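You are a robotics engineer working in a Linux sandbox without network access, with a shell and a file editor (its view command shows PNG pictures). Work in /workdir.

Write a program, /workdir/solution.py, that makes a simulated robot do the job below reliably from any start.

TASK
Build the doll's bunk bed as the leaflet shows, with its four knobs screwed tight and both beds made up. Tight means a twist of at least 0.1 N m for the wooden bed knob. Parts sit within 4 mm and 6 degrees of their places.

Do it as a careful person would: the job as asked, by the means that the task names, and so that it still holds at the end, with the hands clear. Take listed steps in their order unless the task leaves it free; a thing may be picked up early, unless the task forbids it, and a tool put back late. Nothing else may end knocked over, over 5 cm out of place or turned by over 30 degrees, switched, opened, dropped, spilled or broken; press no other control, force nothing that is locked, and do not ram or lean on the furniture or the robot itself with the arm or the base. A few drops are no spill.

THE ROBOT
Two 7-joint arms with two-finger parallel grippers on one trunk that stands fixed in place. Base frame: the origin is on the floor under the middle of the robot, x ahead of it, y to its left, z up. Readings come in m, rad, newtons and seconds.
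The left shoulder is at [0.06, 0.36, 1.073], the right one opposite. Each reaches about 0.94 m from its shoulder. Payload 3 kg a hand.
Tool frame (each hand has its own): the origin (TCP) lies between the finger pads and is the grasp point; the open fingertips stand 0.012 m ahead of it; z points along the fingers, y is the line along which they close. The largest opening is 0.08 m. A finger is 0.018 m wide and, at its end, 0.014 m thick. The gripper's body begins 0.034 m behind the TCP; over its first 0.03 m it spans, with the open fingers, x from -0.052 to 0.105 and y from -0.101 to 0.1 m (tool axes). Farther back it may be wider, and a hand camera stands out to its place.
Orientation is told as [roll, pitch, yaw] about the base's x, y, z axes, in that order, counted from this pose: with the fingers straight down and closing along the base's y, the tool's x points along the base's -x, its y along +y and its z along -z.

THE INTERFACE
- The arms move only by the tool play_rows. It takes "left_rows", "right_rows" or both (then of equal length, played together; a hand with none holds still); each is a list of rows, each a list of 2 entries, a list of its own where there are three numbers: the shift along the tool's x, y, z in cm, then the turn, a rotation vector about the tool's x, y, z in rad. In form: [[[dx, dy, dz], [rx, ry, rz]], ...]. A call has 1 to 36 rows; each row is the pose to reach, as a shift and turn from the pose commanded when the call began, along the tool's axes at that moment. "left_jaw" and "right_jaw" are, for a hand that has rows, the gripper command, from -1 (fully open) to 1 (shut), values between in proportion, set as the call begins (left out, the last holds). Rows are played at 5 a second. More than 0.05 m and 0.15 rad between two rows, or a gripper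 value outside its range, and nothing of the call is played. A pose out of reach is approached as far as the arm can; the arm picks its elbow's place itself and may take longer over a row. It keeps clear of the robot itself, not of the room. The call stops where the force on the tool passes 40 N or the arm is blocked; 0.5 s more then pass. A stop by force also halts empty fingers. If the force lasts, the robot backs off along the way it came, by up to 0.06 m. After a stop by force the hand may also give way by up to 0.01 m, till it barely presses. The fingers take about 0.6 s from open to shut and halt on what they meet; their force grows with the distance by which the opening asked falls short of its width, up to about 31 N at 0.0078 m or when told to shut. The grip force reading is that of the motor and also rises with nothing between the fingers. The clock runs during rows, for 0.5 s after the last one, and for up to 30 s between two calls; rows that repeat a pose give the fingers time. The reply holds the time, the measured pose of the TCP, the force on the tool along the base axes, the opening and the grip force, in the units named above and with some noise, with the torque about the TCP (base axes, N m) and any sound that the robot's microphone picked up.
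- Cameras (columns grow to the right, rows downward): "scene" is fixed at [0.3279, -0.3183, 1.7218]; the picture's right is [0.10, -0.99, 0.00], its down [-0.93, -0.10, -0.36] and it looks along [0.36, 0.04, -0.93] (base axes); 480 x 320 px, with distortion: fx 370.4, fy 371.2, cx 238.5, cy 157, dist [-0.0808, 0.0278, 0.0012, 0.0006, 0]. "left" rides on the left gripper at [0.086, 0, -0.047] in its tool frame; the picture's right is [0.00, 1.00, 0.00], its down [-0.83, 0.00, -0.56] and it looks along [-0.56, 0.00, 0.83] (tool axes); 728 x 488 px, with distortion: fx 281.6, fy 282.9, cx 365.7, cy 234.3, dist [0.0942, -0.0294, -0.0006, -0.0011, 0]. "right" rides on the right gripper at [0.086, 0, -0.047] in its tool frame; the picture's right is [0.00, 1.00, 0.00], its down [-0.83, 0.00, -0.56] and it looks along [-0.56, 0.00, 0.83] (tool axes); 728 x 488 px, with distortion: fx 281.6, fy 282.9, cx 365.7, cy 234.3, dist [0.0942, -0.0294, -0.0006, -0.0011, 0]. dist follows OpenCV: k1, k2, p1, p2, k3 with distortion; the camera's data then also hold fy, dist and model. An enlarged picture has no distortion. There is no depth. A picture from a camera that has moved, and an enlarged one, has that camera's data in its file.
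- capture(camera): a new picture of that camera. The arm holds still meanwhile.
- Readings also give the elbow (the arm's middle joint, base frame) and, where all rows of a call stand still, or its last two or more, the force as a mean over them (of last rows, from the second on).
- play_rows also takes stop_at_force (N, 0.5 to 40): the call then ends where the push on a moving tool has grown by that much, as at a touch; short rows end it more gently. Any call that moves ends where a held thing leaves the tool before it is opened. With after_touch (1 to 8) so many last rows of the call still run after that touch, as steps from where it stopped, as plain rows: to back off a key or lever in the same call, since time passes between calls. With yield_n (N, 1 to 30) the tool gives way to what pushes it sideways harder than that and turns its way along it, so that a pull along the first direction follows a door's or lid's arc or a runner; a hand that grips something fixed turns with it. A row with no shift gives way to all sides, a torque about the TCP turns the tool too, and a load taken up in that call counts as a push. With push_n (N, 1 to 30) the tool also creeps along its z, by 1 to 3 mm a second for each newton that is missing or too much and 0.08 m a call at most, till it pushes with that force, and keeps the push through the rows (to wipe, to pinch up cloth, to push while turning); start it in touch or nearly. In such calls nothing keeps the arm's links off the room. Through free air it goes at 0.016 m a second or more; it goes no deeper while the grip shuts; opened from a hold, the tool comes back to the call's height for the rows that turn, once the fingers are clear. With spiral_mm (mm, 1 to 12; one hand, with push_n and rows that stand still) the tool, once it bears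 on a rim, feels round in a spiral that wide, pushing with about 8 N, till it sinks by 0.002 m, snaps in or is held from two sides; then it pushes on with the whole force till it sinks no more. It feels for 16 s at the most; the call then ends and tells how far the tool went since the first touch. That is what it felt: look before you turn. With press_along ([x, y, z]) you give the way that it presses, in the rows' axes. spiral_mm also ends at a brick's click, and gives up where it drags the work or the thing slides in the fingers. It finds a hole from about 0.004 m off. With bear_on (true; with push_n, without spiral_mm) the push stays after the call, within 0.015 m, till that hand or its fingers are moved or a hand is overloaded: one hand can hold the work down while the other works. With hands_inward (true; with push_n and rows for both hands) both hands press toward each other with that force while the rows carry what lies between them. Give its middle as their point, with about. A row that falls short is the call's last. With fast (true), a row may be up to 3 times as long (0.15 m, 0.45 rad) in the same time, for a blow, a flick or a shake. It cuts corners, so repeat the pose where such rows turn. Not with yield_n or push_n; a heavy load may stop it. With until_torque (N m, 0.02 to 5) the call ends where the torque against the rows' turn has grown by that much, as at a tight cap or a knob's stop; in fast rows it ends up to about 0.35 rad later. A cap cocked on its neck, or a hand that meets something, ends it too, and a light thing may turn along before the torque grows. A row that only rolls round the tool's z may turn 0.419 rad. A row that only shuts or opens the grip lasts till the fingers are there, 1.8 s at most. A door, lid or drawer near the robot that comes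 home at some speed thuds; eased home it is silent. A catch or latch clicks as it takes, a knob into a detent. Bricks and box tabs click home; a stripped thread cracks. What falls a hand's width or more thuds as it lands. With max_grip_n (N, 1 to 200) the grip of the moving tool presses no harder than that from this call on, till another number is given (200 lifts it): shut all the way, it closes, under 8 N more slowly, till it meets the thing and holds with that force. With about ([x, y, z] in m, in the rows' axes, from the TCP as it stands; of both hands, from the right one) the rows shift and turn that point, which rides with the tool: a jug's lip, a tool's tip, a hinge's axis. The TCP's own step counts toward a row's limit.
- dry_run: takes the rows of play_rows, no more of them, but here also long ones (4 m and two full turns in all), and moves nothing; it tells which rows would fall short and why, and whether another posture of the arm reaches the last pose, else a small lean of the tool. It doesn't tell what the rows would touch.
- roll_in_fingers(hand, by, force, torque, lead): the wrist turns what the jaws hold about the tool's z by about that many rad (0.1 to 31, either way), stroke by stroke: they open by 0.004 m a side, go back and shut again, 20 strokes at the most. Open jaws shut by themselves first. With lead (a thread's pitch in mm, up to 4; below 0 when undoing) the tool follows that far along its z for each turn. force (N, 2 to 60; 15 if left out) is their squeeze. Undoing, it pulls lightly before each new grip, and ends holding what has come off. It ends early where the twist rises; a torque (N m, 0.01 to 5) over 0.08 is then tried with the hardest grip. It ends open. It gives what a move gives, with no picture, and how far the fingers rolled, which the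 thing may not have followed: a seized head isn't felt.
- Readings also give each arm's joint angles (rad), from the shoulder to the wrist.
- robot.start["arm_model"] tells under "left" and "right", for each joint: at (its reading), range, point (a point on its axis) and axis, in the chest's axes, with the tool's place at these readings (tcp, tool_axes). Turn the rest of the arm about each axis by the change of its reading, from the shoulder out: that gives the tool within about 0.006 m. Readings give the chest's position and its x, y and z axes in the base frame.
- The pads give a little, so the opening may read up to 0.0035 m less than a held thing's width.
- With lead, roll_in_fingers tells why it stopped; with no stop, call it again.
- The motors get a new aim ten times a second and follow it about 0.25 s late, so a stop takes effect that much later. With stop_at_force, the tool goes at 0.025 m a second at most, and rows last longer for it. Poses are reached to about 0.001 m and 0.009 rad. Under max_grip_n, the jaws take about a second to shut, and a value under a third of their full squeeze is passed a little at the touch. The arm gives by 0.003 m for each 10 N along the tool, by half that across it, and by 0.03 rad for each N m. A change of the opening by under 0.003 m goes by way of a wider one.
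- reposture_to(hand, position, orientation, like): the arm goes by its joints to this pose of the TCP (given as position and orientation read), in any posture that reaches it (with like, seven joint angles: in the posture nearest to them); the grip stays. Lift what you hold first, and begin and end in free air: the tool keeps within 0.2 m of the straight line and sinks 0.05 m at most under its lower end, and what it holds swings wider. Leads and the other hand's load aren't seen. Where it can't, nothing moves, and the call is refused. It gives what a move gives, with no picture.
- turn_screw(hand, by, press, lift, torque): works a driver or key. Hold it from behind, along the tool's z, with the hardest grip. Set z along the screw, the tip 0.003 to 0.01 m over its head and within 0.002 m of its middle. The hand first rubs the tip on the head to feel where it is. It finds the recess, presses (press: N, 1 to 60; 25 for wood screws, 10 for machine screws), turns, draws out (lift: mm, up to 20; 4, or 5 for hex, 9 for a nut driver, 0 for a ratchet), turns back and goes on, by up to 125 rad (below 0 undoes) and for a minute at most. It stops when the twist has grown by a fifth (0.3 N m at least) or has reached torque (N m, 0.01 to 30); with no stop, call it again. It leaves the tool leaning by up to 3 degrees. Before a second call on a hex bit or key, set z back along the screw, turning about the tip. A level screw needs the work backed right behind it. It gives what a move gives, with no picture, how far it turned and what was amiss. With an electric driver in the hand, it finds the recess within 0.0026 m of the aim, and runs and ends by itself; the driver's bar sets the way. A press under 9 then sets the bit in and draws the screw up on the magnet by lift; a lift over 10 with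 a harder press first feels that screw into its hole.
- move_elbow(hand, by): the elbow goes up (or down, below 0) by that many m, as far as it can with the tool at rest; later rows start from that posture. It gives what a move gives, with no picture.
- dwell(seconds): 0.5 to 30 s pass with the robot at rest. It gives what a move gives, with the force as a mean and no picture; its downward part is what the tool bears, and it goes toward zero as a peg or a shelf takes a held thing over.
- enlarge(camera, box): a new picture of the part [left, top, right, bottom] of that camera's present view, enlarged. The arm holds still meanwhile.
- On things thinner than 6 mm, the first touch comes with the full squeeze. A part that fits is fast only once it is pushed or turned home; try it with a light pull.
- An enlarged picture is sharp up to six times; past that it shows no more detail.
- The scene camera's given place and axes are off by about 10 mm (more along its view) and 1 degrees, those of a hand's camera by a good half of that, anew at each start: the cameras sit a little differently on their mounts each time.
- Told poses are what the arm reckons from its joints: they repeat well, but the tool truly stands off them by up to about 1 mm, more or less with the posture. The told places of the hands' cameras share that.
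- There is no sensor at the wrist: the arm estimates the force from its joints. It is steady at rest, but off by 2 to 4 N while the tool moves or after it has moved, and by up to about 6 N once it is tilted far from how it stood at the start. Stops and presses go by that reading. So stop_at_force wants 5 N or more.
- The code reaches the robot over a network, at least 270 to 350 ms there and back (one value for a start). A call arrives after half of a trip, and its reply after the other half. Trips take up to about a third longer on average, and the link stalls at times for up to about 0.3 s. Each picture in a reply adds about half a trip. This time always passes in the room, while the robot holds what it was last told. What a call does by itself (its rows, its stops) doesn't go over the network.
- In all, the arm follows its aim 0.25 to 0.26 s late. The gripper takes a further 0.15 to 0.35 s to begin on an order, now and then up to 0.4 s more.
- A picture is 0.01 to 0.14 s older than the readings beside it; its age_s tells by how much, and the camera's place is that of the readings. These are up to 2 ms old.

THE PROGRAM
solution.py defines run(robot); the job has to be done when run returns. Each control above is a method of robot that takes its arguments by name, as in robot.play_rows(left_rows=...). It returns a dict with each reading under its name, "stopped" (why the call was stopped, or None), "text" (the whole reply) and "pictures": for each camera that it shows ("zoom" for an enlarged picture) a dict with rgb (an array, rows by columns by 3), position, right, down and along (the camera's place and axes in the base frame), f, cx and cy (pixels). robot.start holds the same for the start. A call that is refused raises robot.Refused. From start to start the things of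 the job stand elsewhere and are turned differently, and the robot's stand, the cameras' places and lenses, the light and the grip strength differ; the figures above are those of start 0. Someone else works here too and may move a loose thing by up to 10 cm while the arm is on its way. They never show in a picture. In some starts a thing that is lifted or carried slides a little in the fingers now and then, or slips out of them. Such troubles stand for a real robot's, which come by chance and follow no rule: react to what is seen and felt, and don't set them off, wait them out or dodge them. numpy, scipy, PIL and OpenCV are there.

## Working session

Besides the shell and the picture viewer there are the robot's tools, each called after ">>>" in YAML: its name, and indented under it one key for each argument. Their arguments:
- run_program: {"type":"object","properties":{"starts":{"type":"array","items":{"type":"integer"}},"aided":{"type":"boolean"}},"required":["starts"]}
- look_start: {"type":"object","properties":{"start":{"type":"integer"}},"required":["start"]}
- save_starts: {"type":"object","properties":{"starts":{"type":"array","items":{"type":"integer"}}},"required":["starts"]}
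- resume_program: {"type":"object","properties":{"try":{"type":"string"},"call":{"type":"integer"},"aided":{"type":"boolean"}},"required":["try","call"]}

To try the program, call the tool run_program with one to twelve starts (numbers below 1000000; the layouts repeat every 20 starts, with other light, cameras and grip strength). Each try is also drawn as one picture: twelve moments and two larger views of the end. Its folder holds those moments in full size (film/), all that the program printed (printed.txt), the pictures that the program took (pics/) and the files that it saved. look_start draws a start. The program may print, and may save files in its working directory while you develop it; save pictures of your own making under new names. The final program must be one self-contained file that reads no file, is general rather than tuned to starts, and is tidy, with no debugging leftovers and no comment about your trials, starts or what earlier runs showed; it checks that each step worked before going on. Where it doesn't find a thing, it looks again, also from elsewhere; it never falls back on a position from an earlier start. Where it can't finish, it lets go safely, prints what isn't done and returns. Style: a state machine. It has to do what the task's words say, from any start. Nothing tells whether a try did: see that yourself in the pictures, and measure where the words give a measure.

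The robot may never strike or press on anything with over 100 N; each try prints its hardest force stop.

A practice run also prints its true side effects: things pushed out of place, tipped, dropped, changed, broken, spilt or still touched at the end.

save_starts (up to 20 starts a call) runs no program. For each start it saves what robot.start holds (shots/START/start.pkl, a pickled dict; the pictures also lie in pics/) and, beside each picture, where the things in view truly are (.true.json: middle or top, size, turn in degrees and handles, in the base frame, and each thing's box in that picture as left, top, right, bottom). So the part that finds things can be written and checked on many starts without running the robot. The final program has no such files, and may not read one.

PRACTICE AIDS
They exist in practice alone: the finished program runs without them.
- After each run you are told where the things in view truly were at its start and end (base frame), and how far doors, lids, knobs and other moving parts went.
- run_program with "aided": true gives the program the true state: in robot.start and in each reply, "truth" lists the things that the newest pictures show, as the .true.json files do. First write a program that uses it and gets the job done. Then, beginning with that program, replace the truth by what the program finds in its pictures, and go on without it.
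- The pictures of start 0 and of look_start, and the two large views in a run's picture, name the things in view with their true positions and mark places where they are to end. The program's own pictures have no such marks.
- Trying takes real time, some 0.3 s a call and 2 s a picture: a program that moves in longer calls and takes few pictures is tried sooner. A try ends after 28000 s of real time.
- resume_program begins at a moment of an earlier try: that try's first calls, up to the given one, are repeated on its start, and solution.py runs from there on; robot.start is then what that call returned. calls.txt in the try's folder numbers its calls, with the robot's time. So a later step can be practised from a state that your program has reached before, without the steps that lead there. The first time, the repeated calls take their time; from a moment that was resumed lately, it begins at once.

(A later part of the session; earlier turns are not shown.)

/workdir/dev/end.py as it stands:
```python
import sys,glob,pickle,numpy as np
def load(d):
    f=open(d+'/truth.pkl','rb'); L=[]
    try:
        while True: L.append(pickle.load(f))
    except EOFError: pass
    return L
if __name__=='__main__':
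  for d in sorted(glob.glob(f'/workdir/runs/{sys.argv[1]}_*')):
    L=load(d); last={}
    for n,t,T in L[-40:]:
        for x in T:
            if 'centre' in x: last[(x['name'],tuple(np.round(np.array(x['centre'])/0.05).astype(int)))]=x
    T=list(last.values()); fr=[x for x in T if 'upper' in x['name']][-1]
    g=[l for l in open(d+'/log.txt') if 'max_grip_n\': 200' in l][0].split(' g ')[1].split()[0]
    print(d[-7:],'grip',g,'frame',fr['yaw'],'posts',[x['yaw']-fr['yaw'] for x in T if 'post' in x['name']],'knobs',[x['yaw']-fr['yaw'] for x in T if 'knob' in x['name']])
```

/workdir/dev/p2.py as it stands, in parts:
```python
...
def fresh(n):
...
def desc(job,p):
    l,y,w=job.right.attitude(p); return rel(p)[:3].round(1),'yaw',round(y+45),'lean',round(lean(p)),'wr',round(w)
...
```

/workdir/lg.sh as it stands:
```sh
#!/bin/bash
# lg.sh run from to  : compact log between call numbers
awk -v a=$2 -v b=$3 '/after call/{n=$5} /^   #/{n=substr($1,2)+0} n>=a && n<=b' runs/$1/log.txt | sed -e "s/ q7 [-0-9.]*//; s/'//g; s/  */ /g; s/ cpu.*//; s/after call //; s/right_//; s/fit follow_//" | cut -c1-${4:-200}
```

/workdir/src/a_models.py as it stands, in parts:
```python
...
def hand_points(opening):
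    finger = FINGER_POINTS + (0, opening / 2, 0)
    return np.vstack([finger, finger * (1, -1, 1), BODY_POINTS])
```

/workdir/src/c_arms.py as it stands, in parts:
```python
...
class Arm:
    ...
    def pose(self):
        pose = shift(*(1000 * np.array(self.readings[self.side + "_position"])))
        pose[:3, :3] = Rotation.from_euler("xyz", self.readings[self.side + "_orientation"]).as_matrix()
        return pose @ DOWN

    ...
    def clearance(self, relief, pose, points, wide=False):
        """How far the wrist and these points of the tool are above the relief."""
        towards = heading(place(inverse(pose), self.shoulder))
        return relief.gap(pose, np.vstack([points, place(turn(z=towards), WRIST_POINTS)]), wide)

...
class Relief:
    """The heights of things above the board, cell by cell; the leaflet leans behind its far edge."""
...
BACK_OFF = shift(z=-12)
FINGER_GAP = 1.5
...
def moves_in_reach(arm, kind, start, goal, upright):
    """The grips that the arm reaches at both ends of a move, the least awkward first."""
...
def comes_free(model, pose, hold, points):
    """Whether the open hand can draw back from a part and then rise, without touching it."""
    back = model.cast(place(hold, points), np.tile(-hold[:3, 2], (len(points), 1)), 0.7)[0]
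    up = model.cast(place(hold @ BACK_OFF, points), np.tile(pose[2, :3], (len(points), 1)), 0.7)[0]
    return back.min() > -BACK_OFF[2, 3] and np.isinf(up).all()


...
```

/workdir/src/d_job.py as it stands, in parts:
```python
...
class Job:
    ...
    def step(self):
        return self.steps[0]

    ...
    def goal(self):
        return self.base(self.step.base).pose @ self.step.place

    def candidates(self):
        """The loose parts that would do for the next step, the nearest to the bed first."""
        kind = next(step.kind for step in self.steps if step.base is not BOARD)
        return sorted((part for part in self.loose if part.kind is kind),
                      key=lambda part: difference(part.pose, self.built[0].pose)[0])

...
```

```bash
cd /workdir; cat > dev/p3.py <<'EOF'
exec(open('/workdir/dev/p2.py').read())
def why(job,part,n=12,upright=False):
    arm=job.right; kind=part.kind; start=part.pose; goal=job.goal
    relief=Relief(job.board,[t for t in job.standing if t is not part])
    slack=kind.slack[0]
    for i,move in enumerate(moves_in_reach(arm,kind,start,goal,upright)):
        if i>=n: break
        move.opening=move.width+slack
        ends=((start,hand_points(move.opening),FINGER_GAP),(goal@move.twin,hand_points(move.width+kind.slack[1]),FINGER_GAP-kind.fall))
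        cl=[[round(arm.clearance(relief,pose@move.hold@b,points),1) for b in (np.eye(4),BACK_OFF)] for pose,points,gap in ends]
        print(move.point,*desc(job,start@move.hold),'->',*desc(job,goal@move.twin@move.hold)[1:],cl,[comes_free(kind.model,pose,move.hold,points) for pose,points,gap in ends])
if __name__=='__main__':
  for n,up in ((1,False),(6,False),(7,True),(13,False)):
    job=fresh(n); print(job.step.kind.name); why(job,job.candidates()[0],40 if up else 10,up)
EOF
python dev/p3.py; grep -A3 "== grasp" runs/020_start47/log.txt | grep "stop_at" | cut -c1-150
```

```text
blue pillow
[ 0.  0. 15.] [352. -15.  15.] yaw 180 lean 24 wr 98 -> yaw 180 lean 24 wr 71 [[np.float64(0.4), np.float64(11.3)], [np.float64(0.4), np.float64(11.3)]] [np.True_, np.True_]
[ 0.  0. 15.] [352. -15.  15.] yaw 0 lean 24 wr -82 -> yaw 0 lean 24 wr -109 [[np.float64(0.4), np.float64(11.3)], [np.float64(0.4), np.float64(11.3)]] [np.True_, np.True_]
[0. 0. 8.] [352. -15.   8.] yaw 180 lean 24 wr 98 -> yaw 180 lean 24 wr 71 [[np.float64(-6.6), np.float64(4.3)], [np.float64(-6.6), np.float64(4.3)]] [np.True_, np.True_]
[0. 0. 8.] [352. -15.   8.] yaw 0 lean 24 wr -82 -> yaw 0 lean 24 wr -109 [[np.float64(-6.6), np.float64(4.3)], [np.float64(-6.6), np.float64(4.3)]] [np.True_, np.True_]
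[ 0.  0. 15.] [352. -15.  15.] yaw 180 lean 30 wr 98 -> yaw 180 lean 30 wr 71 [[np.float64(0.1), np.float64(10.5)], [np.float64(0.1), np.float64(10.5)]] [np.True_, np.True_]
[ 0.  0. 15.] [352. -15.  15.] yaw 0 lean 30 wr -82 -> yaw 0 lean 30 wr -109 [[np.float64(-10.8), np.float64(-0.4)], [np.float64(0.1), np.float64(10.5)]] [np.True_, np.True_]
[0. 0. 8.] [352. -15.   8.] yaw 180 lean 30 wr 98 -> yaw 180 lean 30 wr 71 [[np.float64(-6.9), np.float64(3.5)], [np.float64(-6.9), np.float64(3.5)]] [np.True_, np.True_]
[0. 0. 8.] [352. -15.   8.] yaw 0 lean 30 wr -82 -> yaw 0 lean 30 wr -109 [[np.float64(-17.8), np.float64(-7.4)], [np.float64(-6.9), np.float64(3.5)]] [np.True_, np.True_]
[ 0.  0. 15.] [352. -15.  15.] yaw 90 lean 36 wr 8 -> yaw 90 lean 36 wr -19 [[np.float64(-38.9), np.float64(-26.8)], [np.float64(0.0), np.float64(9.7)]] [np.True_, np.True_]
[ 0.  0. 15.] [352. -15.  15.] yaw 180 lean 36 wr 98 -> yaw 180 lean 36 wr 71 [[np.float64(0.0), np.float64(9.7)], [np.float64(-3.0), np.float64(0.5)]] [np.True_, np.True_]
upper frame
[-24.  -35.   18.5] [236.   60.   18.5] yaw 180 lean 6 wr 89 -> yaw 180 lean 6 wr 75 [[np.float64(5.6), np.float64(17.6)], [np.float64(53.8), np.float64(54.3)]] [np.False_, np.False_]
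[-40.  -35.   18.5] [220.   60.   18.5] yaw 180 lean 0 wr 88 -> yaw 180 lean 0 wr 74 [[np.float64(6.5), np.float64(18.5)], [np.float64(48.5), np.float64(60.5)]] [np.True_, np.True_]
[-24.  -35.   18.5] [236.   60.   18.5] yaw 0 lean 6 wr -91 -> yaw 0 lean 6 wr -105 [[np.float64(5.6), np.float64(17.6)], [np.float64(65.6), np.float64(77.6)]] [np.False_, np.False_]
[-12.  -35.   18.5] [248.   60.   18.5] yaw 180 lean 12 wr 90 -> yaw 180 lean 12 wr 76 [[np.float64(3.9), np.float64(8.8)], [np.float64(52.6), np.float64(65.2)]] [np.False_, np.False_]
[-40.  -35.   18.5] [220.   60.   18.5] yaw 180 lean 6 wr 88 -> yaw 180 lean 6 wr 74 [[np.float64(5.6), np.float64(17.6)], [np.float64(61.6), np.float64(73.6)]] [np.False_, np.False_]
[-40.  -35.   18.5] [220.   60.   18.5] yaw 0 lean 0 wr -92 -> yaw 0 lean 0 wr -106 [[np.float64(6.5), np.float64(18.5)], [np.float64(48.5), np.float64(60.5)]] [np.True_, np.True_]
[-12.  -35.   18.5] [248.   60.   18.5] yaw 0 lean 12 wr -90 -> yaw 0 lean 12 wr -104 [[np.float64(3.9), np.float64(8.8)], [np.float64(14.3), np.float64(46.0)]] [np.False_, np.False_]
[-24.  -35.   18.5] [236.   60.   18.5] yaw 180 lean 12 wr 89 -> yaw 180 lean 12 wr 75 [[np.float64(4.9), np.float64(16.3)], [np.float64(35.7), np.float64(47.4)]] [np.False_, np.False_]
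[-40.  -35.   18.5] [220.   60.   18.5] yaw 0 lean 6 wr -92 -> yaw 0 lean 6 wr -106 [[np.float64(5.6), np.float64(17.6)], [np.float64(43.4), np.float64(73.6)]] [np.False_, np.False_]
[-24.  -35.   18.5] [236.   60.   18.5] yaw 0 lean 12 wr -91 -> yaw 0 lean 12 wr -105 [[np.float64(4.9), np.float64(16.3)], [np.float64(60.0), np.float64(71.7)]] [np.False_, np.False_]
knob
[ 0.   0.  15.5] [-160.    45.    15.5] yaw 180 lean 0 wr 61 -> yaw 240 lean 0 wr 129 [[np.float64(-87.5), np.float64(-75.5)], [np.float64(10.5), np.float64(22.5)]] [np.True_, np.True_]
[ 0.   0.  15.5] [-160.    45.    15.5] yaw 150 lean 0 wr 31 -> yaw 240 lean 0 wr 129 [[np.float64(-87.5), np.float64(-75.5)], [np.float64(10.5), np.float64(22.5)]] [np.True_, np.True_]
[ 0.   0.  15.5] [-160.    45.    15.5] yaw 210 lean 0 wr 91 -> yaw 240 lean 0 wr 129 [[np.float64(-87.5), np.float64(-75.5)], [np.float64(10.5), np.float64(22.5)]] [np.True_, np.True_]
[ 0.   0.  15.5] [-160.    45.    15.5] yaw 120 lean 0 wr 1 -> yaw 240 lean 0 wr 129 [[np.float64(-83.6), np.float64(-71.6)], [np.float64(10.5), np.float64(22.5)]] [np.True_, np.True_]
[ 0.   0.  15.5] [-160.    45.    15.5] yaw 90 lean 0 wr -29 -> yaw 240 lean 0 wr 129 [[np.float64(-91.5), np.float64(-79.5)], [np.float64(10.5), np.float64(22.5)]] [np.True_, np.True_]
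[ 0.   0.  15.5] [-160.    45.    15.5] yaw 240 lean 0 wr 121 -> yaw 240 lean 0 wr 129 [[np.float64(-83.6), np.float64(-71.6)], [np.float64(10.5), np.float64(22.5)]] [np.True_, np.True_]
[0. 0. 8.] [-160.   45.    8.] yaw 180 lean 0 wr 61 -> yaw 240 lean 0 wr 129 [[np.float64(-95.0), np.float64(-83.0)], [np.float64(3.0), np.float64(15.0)]] [np.True_, np.True_]
[ 0.   0.  15.5] [-160.    45.    15.5] yaw 270 lean 0 wr 151 -> yaw 240 lean 0 wr 129 [[np.float64(-91.5), np.float64(-79.5)], [np.float64(10.5), np.float64(22.5)]] [np.True_, np.True_]
[ 0.   0.  15.5] [-160.    45.    15.5] yaw 60 lean 0 wr -59 -> yaw 240 lean 0 wr 129 [[np.float64(-83.6), np.float64(-71.6)], [np.float64(10.5), np.float64(22.5)]] [np.True_, np.True_]
[ 0.   0.  15.5] [-160.    45.    15.5] yaw 30 lean 0 wr -89 -> yaw 240 lean 0 wr 129 [[np.float64(-77.3), np.float64(-65.3)], [np.float64(10.5), np.float64(22.5)]] [np.True_, np.True_]
[ 0.   0.  15.5] [-160.    45.    15.5] yaw 0 lean 0 wr -119 -> yaw 240 lean 0 wr 129 [[np.float64(-15.5), np.float64(-3.5)], [np.float64(10.5), np.float64(22.5)]] [np.True_, np.True_]
[0. 0. 8.] [-160.   45.    8.] yaw 0 lean 0 wr -119 -> yaw 240 lean 0 wr 129 [[np.float64(-23.0), np.float64(-11.0)], [np.float64(3.0), np.float64(15.0)]] [np.True_, np.True_]
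[ 0.   0.  15.5] [-160.    45.    15.5] yaw -30 lean 0 wr -149 -> yaw 240 lean 0 wr 129 [[np.float64(-15.5), np.float64(-3.5)], [np.float64(10.5), np.float64(22.5)]] [np.True_, np.True_]
[ 0.   0.  15.5] [-160.    45.    15.5] yaw 180 lean 0 wr 61 -> yaw 210 lean 0 wr 99 [[np.float64(-87.5), np.float64(-75.5)], [np.float64(10.5), np.float64(22.5)]] [np.True_, np.True_]
[ 0.   0.  15.5] [-160.    45.    15.5] yaw 150 lean 0 wr 31 -> yaw 210 lean 0 wr 99 [[np.float64(-87.5), np.float64(-75.5)], [np.float64(10.5), np.float64(22.5)]] [np.True_, np.True_]
[ 0.   0.  15.5] [-160.    45.    15.5] yaw 210 lean 0 wr 91 -> yaw 210 lean 0 wr 99 [[np.float64(-87.5), np.float64(-75.5)], [np.float64(10.5), np.float64(22.5)]] [np.True_, np.True_]
[ 0.   0.  15.5] [-160.    45.    15.5] yaw 120 lean 0 wr 1 -> yaw 210 lean 0 wr 99 [[np.float64(-83.6), np.float64(-71.6)], [np.float64(10.5), np.float64(22.5)]] [np.True_, np.True_]
[ 0.   0.  15.5] [-160.    45.    15.5] yaw 90 lean 0 wr -29 -> yaw 210 lean 0 wr 99 [[np.float64(-91.5), np.float64(-79.5)], [np.float64(10.5), np.float64(22.5)]] [np.True_, np.True_]
[0. 0. 8.] [-160.   45.    8.] yaw 180 lean 0 wr 61 -> yaw 210 lean 0 wr 99 [[np.float64(-95.0), np.float64(-83.0)], [np.float64(3.0), np.float64(15.0)]] [np.True_, np.True_]
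[ 0.   0.  15.5] [-160.    45.    15.5] yaw 240 lean 0 wr 121 -> yaw 210 lean 0 wr 99 [[np.float64(-83.6), np.float64(-71.6)], [np.float64(10.5), np.float64(22.5)]] [np.True_, np.True_]
[ 0.   0.  15.5] [-160.    45.    15.5] yaw 270 lean 0 wr 151 -> yaw 210 lean 0 wr 99 [[np.float64(-91.5), np.float64(-79.5)], [np.float64(10.5), np.float64(22.5)]] [np.True_, np.True_]
[ 0.   0.  15.5] [-160.    45.    15.5] yaw 60 lean 0 wr -59 -> yaw 210 lean 0 wr 99 [[np.float64(-83.6), np.float64(-71.6)], [np.float64(10.5), np.float64(22.5)]] [np.True_, np.True_]
[ 0.   0.  15.5] [-160.    45.    15.5] yaw 30 lean 0 wr -89 -> yaw 210 lean 0 wr 99 [[np.float64(-77.3), np.float64(-65.3)], [np.float64(10.5), np.float64(22.5)]] [np.True_, np.True_]
[ 0.   0.  15.5] [-160.    45.    15.5] yaw 0 lean 0 wr -119 -> yaw 210 lean 0 wr 99 [[np.float64(-15.5), np.float64(-3.5)], [np.float64(10.5), np.float64(22.5)]] [np.True_, np.True_]
[0. 0. 8.] [-160.   45.    8.] yaw 0 lean 0 wr -119 -> yaw 210 lean 0 wr 99 [[np.float64(-23.0), np.float64(-11.0)], [np.float64(3.0), np.float64(15.0)]] [np.True_, np.True_]
[ 0.   0.  15.5] [-160.    45.    15.5] yaw -30 lean 0 wr -149 -> yaw 210 lean 0 wr 99 [[np.float64(-15.5), np.float64(-3.5)], [np.float64(10.5), np.float64(22.5)]] [np.True_, np.True_]
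[ 0.   0.  15.5] [-160.    45.    15.5] yaw 180 lean 0 wr 61 -> yaw 180 lean 0 wr 69 [[np.float64(-87.5), np.float64(-75.5)], [np.float64(10.5), np.float64(22.5)]] [np.True_, np.True_]
[ 0.   0.  15.5] [-160.    45.    15.5] yaw 150 lean 0 wr 31 -> yaw 180 lean 0 wr 69 [[np.float64(-87.5), np.float64(-75.5)], [np.float64(10.5), np.float64(22.5)]] [np.True_, np.True_]
[ 0.   0.  15.5] [-160.    45.    15.5] yaw 120 lean 0 wr 1 -> yaw 180 lean 0 wr 69 [[np.float64(-83.6), np.float64(-71.6)], [np.float64(10.5), np.float64(22.5)]] [np.True_, np.True_]
[ 0.   0.  15.5] [-160.    45.    15.5] yaw 90 lean 0 wr -29 -> yaw 180 lean 0 wr 69 [[np.float64(-91.5), np.float64(-79.5)], [np.float64(10.5), np.float64(22.5)]] [np.True_, np.True_]
[ 0.   0.  15.5] [-160.    45.    15.5] yaw 210 lean 0 wr 91 -> yaw 180 lean 0 wr 69 [[np.float64(-87.5), np.float64(-75.5)], [np.float64(10.5), np.float64(22.5)]] [np.True_, np.True_]
[0. 0. 8.] [-160.   45.    8.] yaw 180 lean 0 wr 61 -> yaw 180 lean 0 wr 69 [[np.float64(-95.0), np.float64(-83.0)], [np.float64(3.0), np.float64(15.0)]] [np.True_, np.True_]
[ 0.   0.  15.5] [-160.    45.    15.5] yaw 240 lean 0 wr 121 -> yaw 180 lean 0 wr 69 [[np.float64(-83.6), np.float64(-71.6)], [np.float64(10.5), np.float64(22.5)]] [np.True_, np.True_]
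[ 0.   0.  15.5] [-160.    45.    15.5] yaw 60 lean 0 wr -59 -> yaw 180 lean 0 wr 69 [[np.float64(-83.6), np.float64(-71.6)], [np.float64(10.5), np.float64(22.5)]] [np.True_, np.True_]
[ 0.   0.  15.5] [-160.    45.    15.5] yaw 30 lean 0 wr -89 -> yaw 180 lean 0 wr 69 [[np.float64(-77.3), np.float64(-65.3)], [np.float64(10.5), np.float64(22.5)]] [np.True_, np.True_]
[ 0.   0.  15.5] [-160.    45.    15.5] yaw 270 lean 0 wr 151 -> yaw 180 lean 0 wr 69 [[np.float64(-91.5), np.float64(-79.5)], [np.float64(10.5), np.float64(22.5)]] [np.True_, np.True_]
[ 0.   0.  15.5] [-160.    45.    15.5] yaw 0 lean 0 wr -119 -> yaw 180 lean 0 wr 69 [[np.float64(-15.5), np.float64(-3.5)], [np.float64(10.5), np.float64(22.5)]] [np.True_, np.True_]
[0. 0. 8.] [-160.   45.    8.] yaw 0 lean 0 wr -119 -> yaw 180 lean 0 wr 69 [[np.float64(-23.0), np.float64(-11.0)], [np.float64(3.0), np.float64(15.0)]] [np.True_, np.True_]
[ 0.   0.  15.5] [-160.    45.    15.5] yaw -30 lean 0 wr -149 -> yaw 180 lean 0 wr 69 [[np.float64(-15.5), np.float64(-3.5)], [np.float64(10.5), np.float64(22.5)]] [np.True_, np.True_]
[ 0.   0.  15.5] [-160.    45.    15.5] yaw 150 lean 0 wr 31 -> yaw 150 lean 0 wr 39 [[np.float64(-87.5), np.float64(-75.5)], [np.float64(10.5), np.float64(22.5)]] [np.True_, np.True_]
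ladder
[-15.  -9. 139.] [-325.  -94.  139.] yaw 90 lean 0 wr -46 -> yaw 90 lean 0 wr -9 [[np.float64(100.0), np.float64(112.0)], [np.float64(-4.0), np.float64(8.0)]] [np.False_, np.False_]
[ 15.  -9. 139.] [-295.  -94.  139.] yaw 90 lean 0 wr -42 -> yaw 90 lean 0 wr -7 [[np.float64(100.0), np.float64(112.0)], [np.float64(-31.4), np.float64(-19.4)]] [np.False_, np.False_]
[-15.  -9. 139.] [-325.  -94.  139.] yaw 90 lean 6 wr -46 -> yaw 90 lean 6 wr -9 [[np.float64(99.5), np.float64(111.5)], [np.float64(-3.0), np.float64(8.9)]] [np.False_, np.False_]
[-15.  -9. 139.] [-325.  -94.  139.] yaw 90 lean 6 wr -46 -> yaw 90 lean 6 wr -9 [[np.float64(99.1), np.float64(111.1)], [np.float64(0.6), np.float64(7.1)]] [np.False_, np.False_]
[-15.  -6. 133.] [-325.  -91.  133.] yaw 90 lean 0 wr -46 -> yaw 90 lean 0 wr -9 [[np.float64(94.0), np.float64(106.0)], [np.float64(-10.0), np.float64(2.0)]] [np.False_, np.False_]
[ 15.  -9. 139.] [-295.  -94.  139.] yaw 90 lean 6 wr -42 -> yaw 90 lean 6 wr -7 [[np.float64(99.5), np.float64(111.5)], [np.float64(-31.3), np.float64(-19.4)]] [np.False_, np.False_]
[ 15.  -9. 139.] [-295.  -94.  139.] yaw 90 lean 6 wr -42 -> yaw 90 lean 6 wr -7 [[np.float64(99.1), np.float64(111.1)], [np.float64(-32.3), np.float64(-20.3)]] [np.False_, np.False_]
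[ 15.  -6. 133.] [-295.  -91.  133.] yaw 90 lean 0 wr -42 -> yaw 90 lean 0 wr -7 [[np.float64(94.0), np.float64(106.0)], [np.float64(-37.4), np.float64(-25.4)]] [np.False_, np.False_]
[-15.  -6. 133.] [-325.  -91.  133.] yaw 90 lean 6 wr -46 -> yaw 90 lean 6 wr -9 [[np.float64(93.3), np.float64(105.2)], [np.float64(-9.5), np.float64(2.7)]] [np.False_, np.False_]
[-15.  -6. 133.] [-325.  -91.  133.] yaw 90 lean 6 wr -46 -> yaw 90 lean 6 wr -9 [[np.float64(93.1), np.float64(105.1)], [np.float64(-10.9), np.float64(1.1)]] [np.False_, np.False_]
   #21 t=59.5 r 8 {'stop_at_force': 8} [225.8 -15.7  18.3] wr 93 q7 -2.164 w 80.0 g 0.1 F [-0.8, -2.4, 0.1] Tz 0.22  
   #36 t=84.4 r 8 {'stop_at_force': 8} [351.5 -15.5  16.4] wr 98 q7 -2.089 w 63.8 g 0.1 F [-1.8, -1.1, 0.9] Tz 0.19  
   #48 t=109.4 r 12 {'stop_at_force': 8} [-159.5  115.    86.5] wr -32 q7 -0.073 w 34.8 g 0.1 F [-1.1, -1.3, 0.0] Tz 0.07  
   #63 t=133.5 r 9 {'stop_at_force': 8} [-220.8  114.4   87.1] wr -37 q7 0.026 w 33.6 g 0.1 F [-1.4, -0.9, 0.8] Tz 0.1  
   #78 t=157.0 r 9 {'stop_at_force': 8} [-280.4  114.4   86.8] wr -42 q7 0.124 w 33.6 g 0.0 F [-0.7, -1.6, 0.4] Tz 0.22  
   #93 t=184.6 r 9 {'stop_at_force': 8} [-340.8  114.8   86.3] wr -48 q7 0.215 w 34.4 g 0.1 F [-0.7, -1.7, 0.3] Tz 0.13  
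   #108 t=210.7 r 8 {'stop_at_force': 8} [236.6  59.5  18.1] wr 89 q7 -2.168 w 25.6 g 0.0 F [-1.3, -1.5, 3.1] Tz 0.16  
   #122 t=245.0 r 27 {'stop_at_force': 8} [-219.5   45.    13.9] wr 68 q7 -1.58 w 39.6 g 0.0 F [-0.5, -0.1, 1.3] Tz 0.22  
   #144 t=313.6 r 9 {'stop_at_force': 8} [-280.    45.    14.3] wr 48 q7 -1.344 w 40.2 g 0.1 F [-0.7, -0.4, -0.6] Tz 0.17  
   #166 t=381.5 r 9 {'stop_at_force': 8} [-339.8   44.8   14.1] wr 42 q7 -1.346 w 40.2 g 0.1 F [-1.0, -0.5, 0.9] Tz 0.19  
   #187 t=452.7 r 9 {'stop_at_force': 8} [-160.2   44.6   19.9] wr -135 q7 1.541 w 40.2 g 0.0 F [-1.3, -1.4, 0.7] Tz 0.19  
   #198 t=478.0 r 9 {'stop_at_force': 8} [218.9  43.7  13.1] wr 119 q7 -2.824 w 39.8 g 0.1 F [-2.3, -0.9, 1.0] Tz 0.06  
   #369 t=972.2 r 8 {'stop_at_force': 8} [ 226.2 -110.7   19.3] wr 99 q7 -2.349 w 78.4 g 0.0 F [-0.9, -1.7, 1.4] Tz 0.09  
   #384 t=998.8 r 4 {'stop_at_force': 8} [ 352.3 -110.    14.2] wr 14 q7 -1.035 w 47.8 g 0.0 F [-0.1, -1.7, 1.1] Tz 0.07  
   #399 t=1024.1 r 6 {'stop_at_force': 8} [-323.9  -93.9  142.9] wr -47 q7 0.047 w 15.8 g 0.2 F [-1.2, -2.3, 1.0] Tz 0.15  
   #413 t=1050.0 r 8 {'stop_at_force': 8} [-173.1  -80.    38.3] wr 64 q7 -1.689 w 22.4 g 0.0 F [-0.9, -2.3, 0.9] Tz 0.09  
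```

```bash
cd /workdir; python dev/end.py 020; python dev/tw.py 020 40 42 44 47 48; ./lg.sh 020_start47 215 262 190
```

```text
start40 grip 31.0 frame -45.0 posts [-6.0, -6.0, -6.0, -6.0] knobs [7.0, -49.0, 16.0, 19.0]
start41 grip 36.9 frame -45.0 posts [0.0, 0.0, -1.0, 0.0, 0.0] knobs [0.0, 0.0, 0.0, 0.0]
start42 grip 19.6 frame -45.0 posts [-6.0, -6.0, -4.0, -6.0] knobs [-101.0, -37.0, 13.0, 27.0]
start43 grip 26.1 frame -47.0 posts [-5.0, -5.0, -6.0, -5.0] knobs [17.0, -50.0, 23.0, 36.0]
start44 grip 42.0 frame -50.0 posts [-5.0, -3.0, 4.0, -5.0] knobs [22.0, -33.0, 21.0, -36.0]
start45 grip 44.2 frame -48.0 posts [-5.0, -2.0, -1.0, -5.0] knobs [18.0, -42.0, 21.0, 17.0]
start46 grip 28.5 frame -47.0 posts [-5.0, -4.0, -4.0, -6.0] knobs [106.0, -40.0, 20.0, 18.0]
start47 grip 22.1 frame -47.0 posts [-5.0, -3.0, -6.0, -4.0] knobs [24.0, -39.0, 14.0, 27.0]
start48 grip 27.4 frame -50.0 posts [-5.0, -4.0, 4.0, -1.0] knobs [29.0, -36.0, 20.0, 21.0]
start49 grip 40.5 frame -53.0 posts [-5.0, -3.0, -6.0, -5.0] knobs [23.0, -39.0, 25.0, 0.0]
start50 grip 28.2 frame -46.0 posts [-4.0, -5.0, 0.0, -5.0] knobs [18.0, -36.0, 22.0, 23.0]
start51 grip 26.3 frame -48.0 posts [-5.0, -3.0, -6.0, -4.0] knobs [17.0, -43.0, 10.0, 25.0]
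40 r  S:-5/74 S:-6/136 S:-5/6 R!:-6/6 back:-5/9 sq:-5/9 press:-5/9 re:-5/8(F1.4) R!:-5/8
40 r  S!:1/-179 R:-4/123 S:-6/-174 S!:-6/16 R!:-6/16 back:-3/74 sq:-5/69 press:-5/70 re:-5/19(F-0.9) R!:-5/19
40 l  S:-5/96 S:-6/155 S!:-6/24 R!:-6/23 back:-6/67 sq:-6/61 press:-6/61 re:-6/17(F3.2) R!:-6/16
40 l  S:-5/93 S:-5/154 S!:-5/-43 R!:-5/-44 back:-6/-18 sq:-6/-24 press:-6/-24 re:-6/-49(F-0.1) R!:-6/-49
42 r  S:-6/-48 S:-6/13 S!:-5/-100 R!:-5/-101 back:-6/-66 sq:-6/-72 press:-6/-72 re:-6/-101(F3.5) R!:-6/-101
42 r  S:-6/155 S:-6/-144 S!:-6/32 R!:-6/29 back:-5/74 sq:-5/68 press:-5/68 re:-5/30(F3.9) R!:-5/28
42 l  S:-5/78 S:-5/142 S:-6/12 R!:-6/12 back:-4/59 sq:-5/54 press:-5/54 re:-5/15(F0.4) R!:-5/14
42 l  S:-6/95 S:-5/156 S!:-6/-34 R!:-5/-37 back:2/19 sq:-4/13 press:-4/13 re:-4/-35(F3.1) R!:-4/-37
44 r  S:-6/77 S:-6/139 S!:-6/28 R!:-6/25 back:3/78 sq:-3/72 press:-3/72 re:-3/21(F3.7) R!:-3/21
44 r  S:-6/96 S:-6/156 S!:-6/-32 R!:-6/-29 back:-5/32 sq:-5/26 press:-5/26 re:-5/-36(F1.9) R!:-5/-36
44 l  S!:-2/142 R:-3/91 S!:2/-78 R:2/-127 S!:-5/28 R!:-6/24 back:-6/63 sq:-6/59 press:-6/59 re:-6/22(F4.6) R!:-6/21
44 l  S!:-4/-56 R:-5/-112 S:-6/-52 S!:-1/37 R:-6/-20 S!:-5/-18 R!:-5/-28 back:4/32 sq:4/26 press:4/26 re:4/-32(F4.6) R!:4/-33
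47 r  S:-5/74 S!:2/-86 R:-4/-143 S!:-6/35 R!:-6/26 back:3/75 sq:-3/69 press:-3/69 re:-3/26(F3.2) R!:-3/24
47 r  S!:-4/-104 R:-4/-160 S:-6/-101 S!:-5/25 R!:-5/25 back:-3/74 sq:-4/69 press:-4/69 re:-4/30(F3.6) R!:-4/28
47 l  S:-5/74 S:-5/143 S:-6/13 R!:-6/13 back:-3/63 sq:-5/57 press:-5/57 re:-6/16(F2.6) R!:-5/14
47 l  S:-6/98 S:-6/158 S!:-5/-36 R!:-6/-38 back:-5/-19 sq:-5/-20 press:-6/-20 re:-6/-36(F3.5) R!:-6/-39
48 r  S:-5/91 S:-5/152 S!:-5/49 R!:-5/37 back:-4/78 sq:-4/72 press:-4/72 re:-4/30(F3.1) R!:-4/28
48 r  S:-5/153 S:-5/-147 S!:-6/35 R!:-5/34 back:4/82 sq:-2/76 press:-2/76 re:-2/21(F3.5) R!:-2/21
48 l  S:-5/92 S:-6/153 S!:-5/19 R!:-5/18 back:-4/62 sq:-5/56 press:-5/56 re:-5/22(F1.5) R!:-5/20
48 l  S:-5/92 S:-5/153 S!:-6/-23 R!:-6/-28 back:4/32 sq:3/26 press:3/26 re:4/-35(F4.6) R!:4/-37
== choose 215 step mattress/4
== tighten_knobs 215 step mattress/4
 #216 t=536.0 r 20 {} [115.9 38.8 186.6] wr 10 w 32.2 g 0.0 F [0.4, -1.2, 0.7] Tz 0.12 
 #217 t=539.4 r 13 {} [127.1 25.2 183.6] wr 90 w 32.2 g 0.0 F [-1.0, -0.5, -0.2] Tz 0.2 
 #218 t=544.5 l 21 {left_jaw: 1.0} [-84.5 33.2 177.4] wr 40 w 0.0 g 17.3 F [-1.3, -1.1, 0.9] Tz -0.06 
 #219 t=547.4 l 10 {stop_at_force: 6.0} [-82.6 33.7 145.4] wr 40 w 0.0 g 17.4 F [-1.0, 0.0, 0.3] Tz -0.12 stopped in row 10 (left hand): the force on the tool changed by as much as was asked
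 #220 t=549.5 l 6 {push_n: 10, bear_on: True} [-82.2 33.5 145.2] wr 40 w 0.0 g 17.6 F [-2.4, 0.8, 11.3] Tz -0.04 
 #221 t=552.4 r 10 {jaw: 0.05} [ 85.3 -10.7 174.4] wr 150 w 38.2 g 0.0 F [-1.5, 0.2, 0.1] Tz 0.11 
 bed upper frame v[222] sup 0.89 [ -0.6 30.4 114.4 0. 0. -2.2] moved [ 1.4 0.3 -0.3 0. 0. -0.1]
 #223 t=554.3 r 1 {} [ 87. -11.7 170.7] wr 150 w 38.2 g 0.1 F [-0.4, 0.5, 0.6] Tz 0.21 
 #224 t=556.3 r 6 {stop_at_force: 8} [ 86.5 -10.8 148.1] wr 150 w 38.2 g 0.0 F [-1.1, -1.1, 2.2] Tz 0.07 
 #225 t=558.6 r 5 {jaw: 0.2} [ 87.1 -10.6 150. ] wr 150 w 32.2 g 0.2 F [-1.3, -1.3, -0.1] Tz 0.1 
 #226 t=559.6 r 1 {} [ 86.5 -11.2 148.1] wr 150 w 32.2 g 0.1 F [0.3, -1.1, 0.6] Tz 0.09 
 #227 t=561.1 r 1 {max_grip_n: 28, jaw: 1.0} [ 86.1 -11.3 148.3] wr 150 w 21.2 g 21.6 F [-0.7, -1.2, 0.7] Tz 0.07 
 #228 t=568.4 r 22 {until_torque: 0.2} [ 87. -11.1 147.6] wr -150 w 21.2 g 22.0 F [-0.1, -3.4, 3.3] Tz 0.2 
 #229 t=573.0 r 17 {jaw: 0.2} [ 86.1 -10.8 149.2] wr 150 w 32.0 g 0.1 F [-0.3, -0.8, 0.6] Tz 0.01 
 #230 t=574.1 r 1 {} [ 87.9 -11.5 147.8] wr 150 w 32.0 g 0.0 F [-0.7, -1.6, 0.3] Tz 0.02 
 #231 t=575.5 r 1 {max_grip_n: 28, jaw: 1.0} [ 87.6 -11.5 147.9] wr 149 w 21.2 g 22.3 F [-0.4, -1.7, 0.0] Tz -0.02 
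 #232 t=580.9 r 22 {until_torque: 0.2} [ 86.5 -11.3 147.7] wr -12 w 21.2 g 22.0 F [0.6, -1.4, 0.8] Tz 0.07 stopped in row 13 (right hand): the torque grew by the amount asked; the commanded 
 #233 t=583.1 r 5 {jaw: 0.2} [ 86.8 -11.1 149.8] wr 0 w 32.0 g 0.0 F [-1.0, -1.8, 0.5] Tz 0.1 
 #234 t=584.2 r 1 {} [ 86.7 -11.3 147.6] wr 0 w 32.0 g 0.0 F [-1.4, -1.3, -0.2] Tz 0.05 
 #235 t=585.7 r 1 {max_grip_n: 28, jaw: 1.0} [ 86.5 -11.3 148. ] wr 0 w 21.2 g 22.6 F [-0.5, -1.5, -0.1] Tz 0.06 
 #236 t=592.1 r roll_in_fingers {hand: right, by: 1.0, force: 28, torque: 0.13} [ 87.3 -10.6 148.2] wr -58 w 34.2 g 0.1 F [-0.9, -1.7, 0.7] Tz 0.07 [fingers rolled: 0.995, strokes: 1]
 #237 t=595.6 r 13 {jaw: 0.2} [ 87.6 -11.1 150.2] wr 150 w 32.2 g 0.1 F [-1.7, -0.7, 0.7] Tz 0.06 
 #238 t=596.7 r 1 {} [ 85.8 -10.9 148. ] wr 150 w 32.2 g 0.0 F [-0.3, -0.7, 0.9] Tz -0.04 
 #239 t=598.1 r 1 {max_grip_n: 28, jaw: 1.0} [ 86.2 -11.4 147. ] wr 150 w 20.8 g 21.4 F [0.3, -1.5, 0.8] Tz 0.13 
 #240 t=602.5 r 22 {until_torque: 0.2} [ 87.3 -11.4 146.9] wr -41 w 20.2 g 21.9 F [0.1, -1.3, 1.6] Tz -0.02 stopped in row 15 (right hand): the torque grew by the amount asked; the commanded
 #241 t=604.9 r 6 {jaw: 0.2} [ 86.7 -11.5 148.5] wr 0 w 32.2 g 0.1 F [0.1, -0.9, 0.8] Tz -0.06 
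 #242 t=605.9 r 1 {} [ 87.8 -11.5 148.6] wr 0 w 32.2 g 0.1 F [-0.4, -1.1, 1.2] Tz 0.07 
 #243 t=607.4 r 1 {max_grip_n: 28, jaw: 1.0} [ 86.9 -11.4 147.9] wr 0 w 20.4 g 21.8 F [-2.8, -1.0, 1.8] Tz 0.08 
 #244 t=618.8 r roll_in_fingers {hand: right, by: 1.0, force: 28, torque: 0.13} [ 86.9 -12.2 148.6] wr -4 w 32.2 g 0.2 F [0.0, -1.3, 1.1] Tz 0.21 the twist at the wrist rose to the torque as
 #245 t=620.9 r 6 {jaw: 0.2} [ 86.5 -11.4 150.8] wr 30 w 32.2 g 0.0 F [-0.7, -1.5, 1.1] Tz 0.22 
 #246 t=621.9 r 1 {} [ 87.5 -11.7 146.9] wr 30 w 32.2 g 0.1 F [-0.7, -0.7, 1.6] Tz 0.19 
 #247 t=623.3 r 1 {max_grip_n: 28, jaw: 1.0} [ 87. -11.7 147.4] wr 30 w 21.0 g 22.1 F [-1.2, 0.0, 1.1] Tz 0.19 
 #248 t=625.6 r 7 {} [ 87.4 -11.3 147.4] wr 90 w 20.2 g 22.1 F [-1.5, -1.6, 1.8] Tz 0.06 
 #249 t=627.0 r 3 {} [ 87.1 -11.9 147.4] wr 84 w 20.2 g 22.0 F [-0.6, -0.9, 1.1] Tz 0.07 
 #250 t=628.0 r 1 {} [ 87.5 -11.6 147.4] wr 84 w 20.2 g 21.9 F [-2.1, -0.8, 5.5] Tz 0.03 
 #251 t=631.3 r 12 {} [ 87.5 -10.9 145.7] wr -6 w 20.4 g 22.3 F [-1.0, -1.9, 3.2] Tz 0.29 
 #252 t=633.3 r 5 {jaw: 0.2} [ 88.2 -11.3 146.5] wr 0 w 32.2 g 0.0 F [-1.5, -0.2, 0.2] Tz 0.13 
 #253 t=634.4 r 1 {} [ 86.2 -11. 147.8] wr 0 w 32.2 g 0.0 F [-0.2, -0.1, 0.6] Tz 0.24 
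 #254 t=635.6 r 1 {max_grip_n: 28, jaw: 1.0} [ 87.3 -11.3 148.2] wr 0 w 20.6 g 22.2 F [1.0, -2.2, 0.9] Tz 0.11 
 #255 t=647.5 r roll_in_fingers {hand: right, by: 1.0, force: 28, torque: 0.13} [ 87.5 -11.2 148.6] wr -6 w 33.2 g 0.0 F [-0.3, -2.2, 0.6] Tz 0.14 the twist at the wrist rose to the torque a
 #256 t=652.6 r 21 {jaw: 0.05} [ 90.3 61.6 179.1] wr 142 w 38.2 g 0.0 F [-0.3, -1.6, 1.1] Tz 0.01 
 #257 t=654.2 r 4 {jaw: 0.05} [ 89.5 64.6 174.9] wr 150 w 38.2 g 0.1 F [0.1, -1.7, 2.6] Tz 0.13 
 bed upper frame v[258] sup 0.90 [ -0.5 29.7 114.8 0. 0. -2.6] moved [ 0.1 -0.7 0. 0. 0. -0.4]
 #259 t=656.2 r 1 {} [ 89.8 64.1 171.3] wr 150 w 38.2 g 0.1 F [-1.3, -0.2, 0.7] Tz 0.07 
 #260 t=658.2 r 6 {stop_at_force: 8} [ 90.5 63.2 147.7] wr 150 w 38.2 g 0.0 F [0.7, -1.1, 2.2] Tz 0.13 
 #261 t=660.4 r 5 {jaw: 0.2} [ 89.8 63.2 150.2] wr 150 w 32.2 g 0.1 F [-0.8, -0.6, 0.2] Tz 0.13 
 #262 t=661.5 r 1 {} [ 91.1 63.7 148.7] wr 150 w 32.2 g 0.0 F [-0.6, -1.3, 0.9] Tz 0.05 
```

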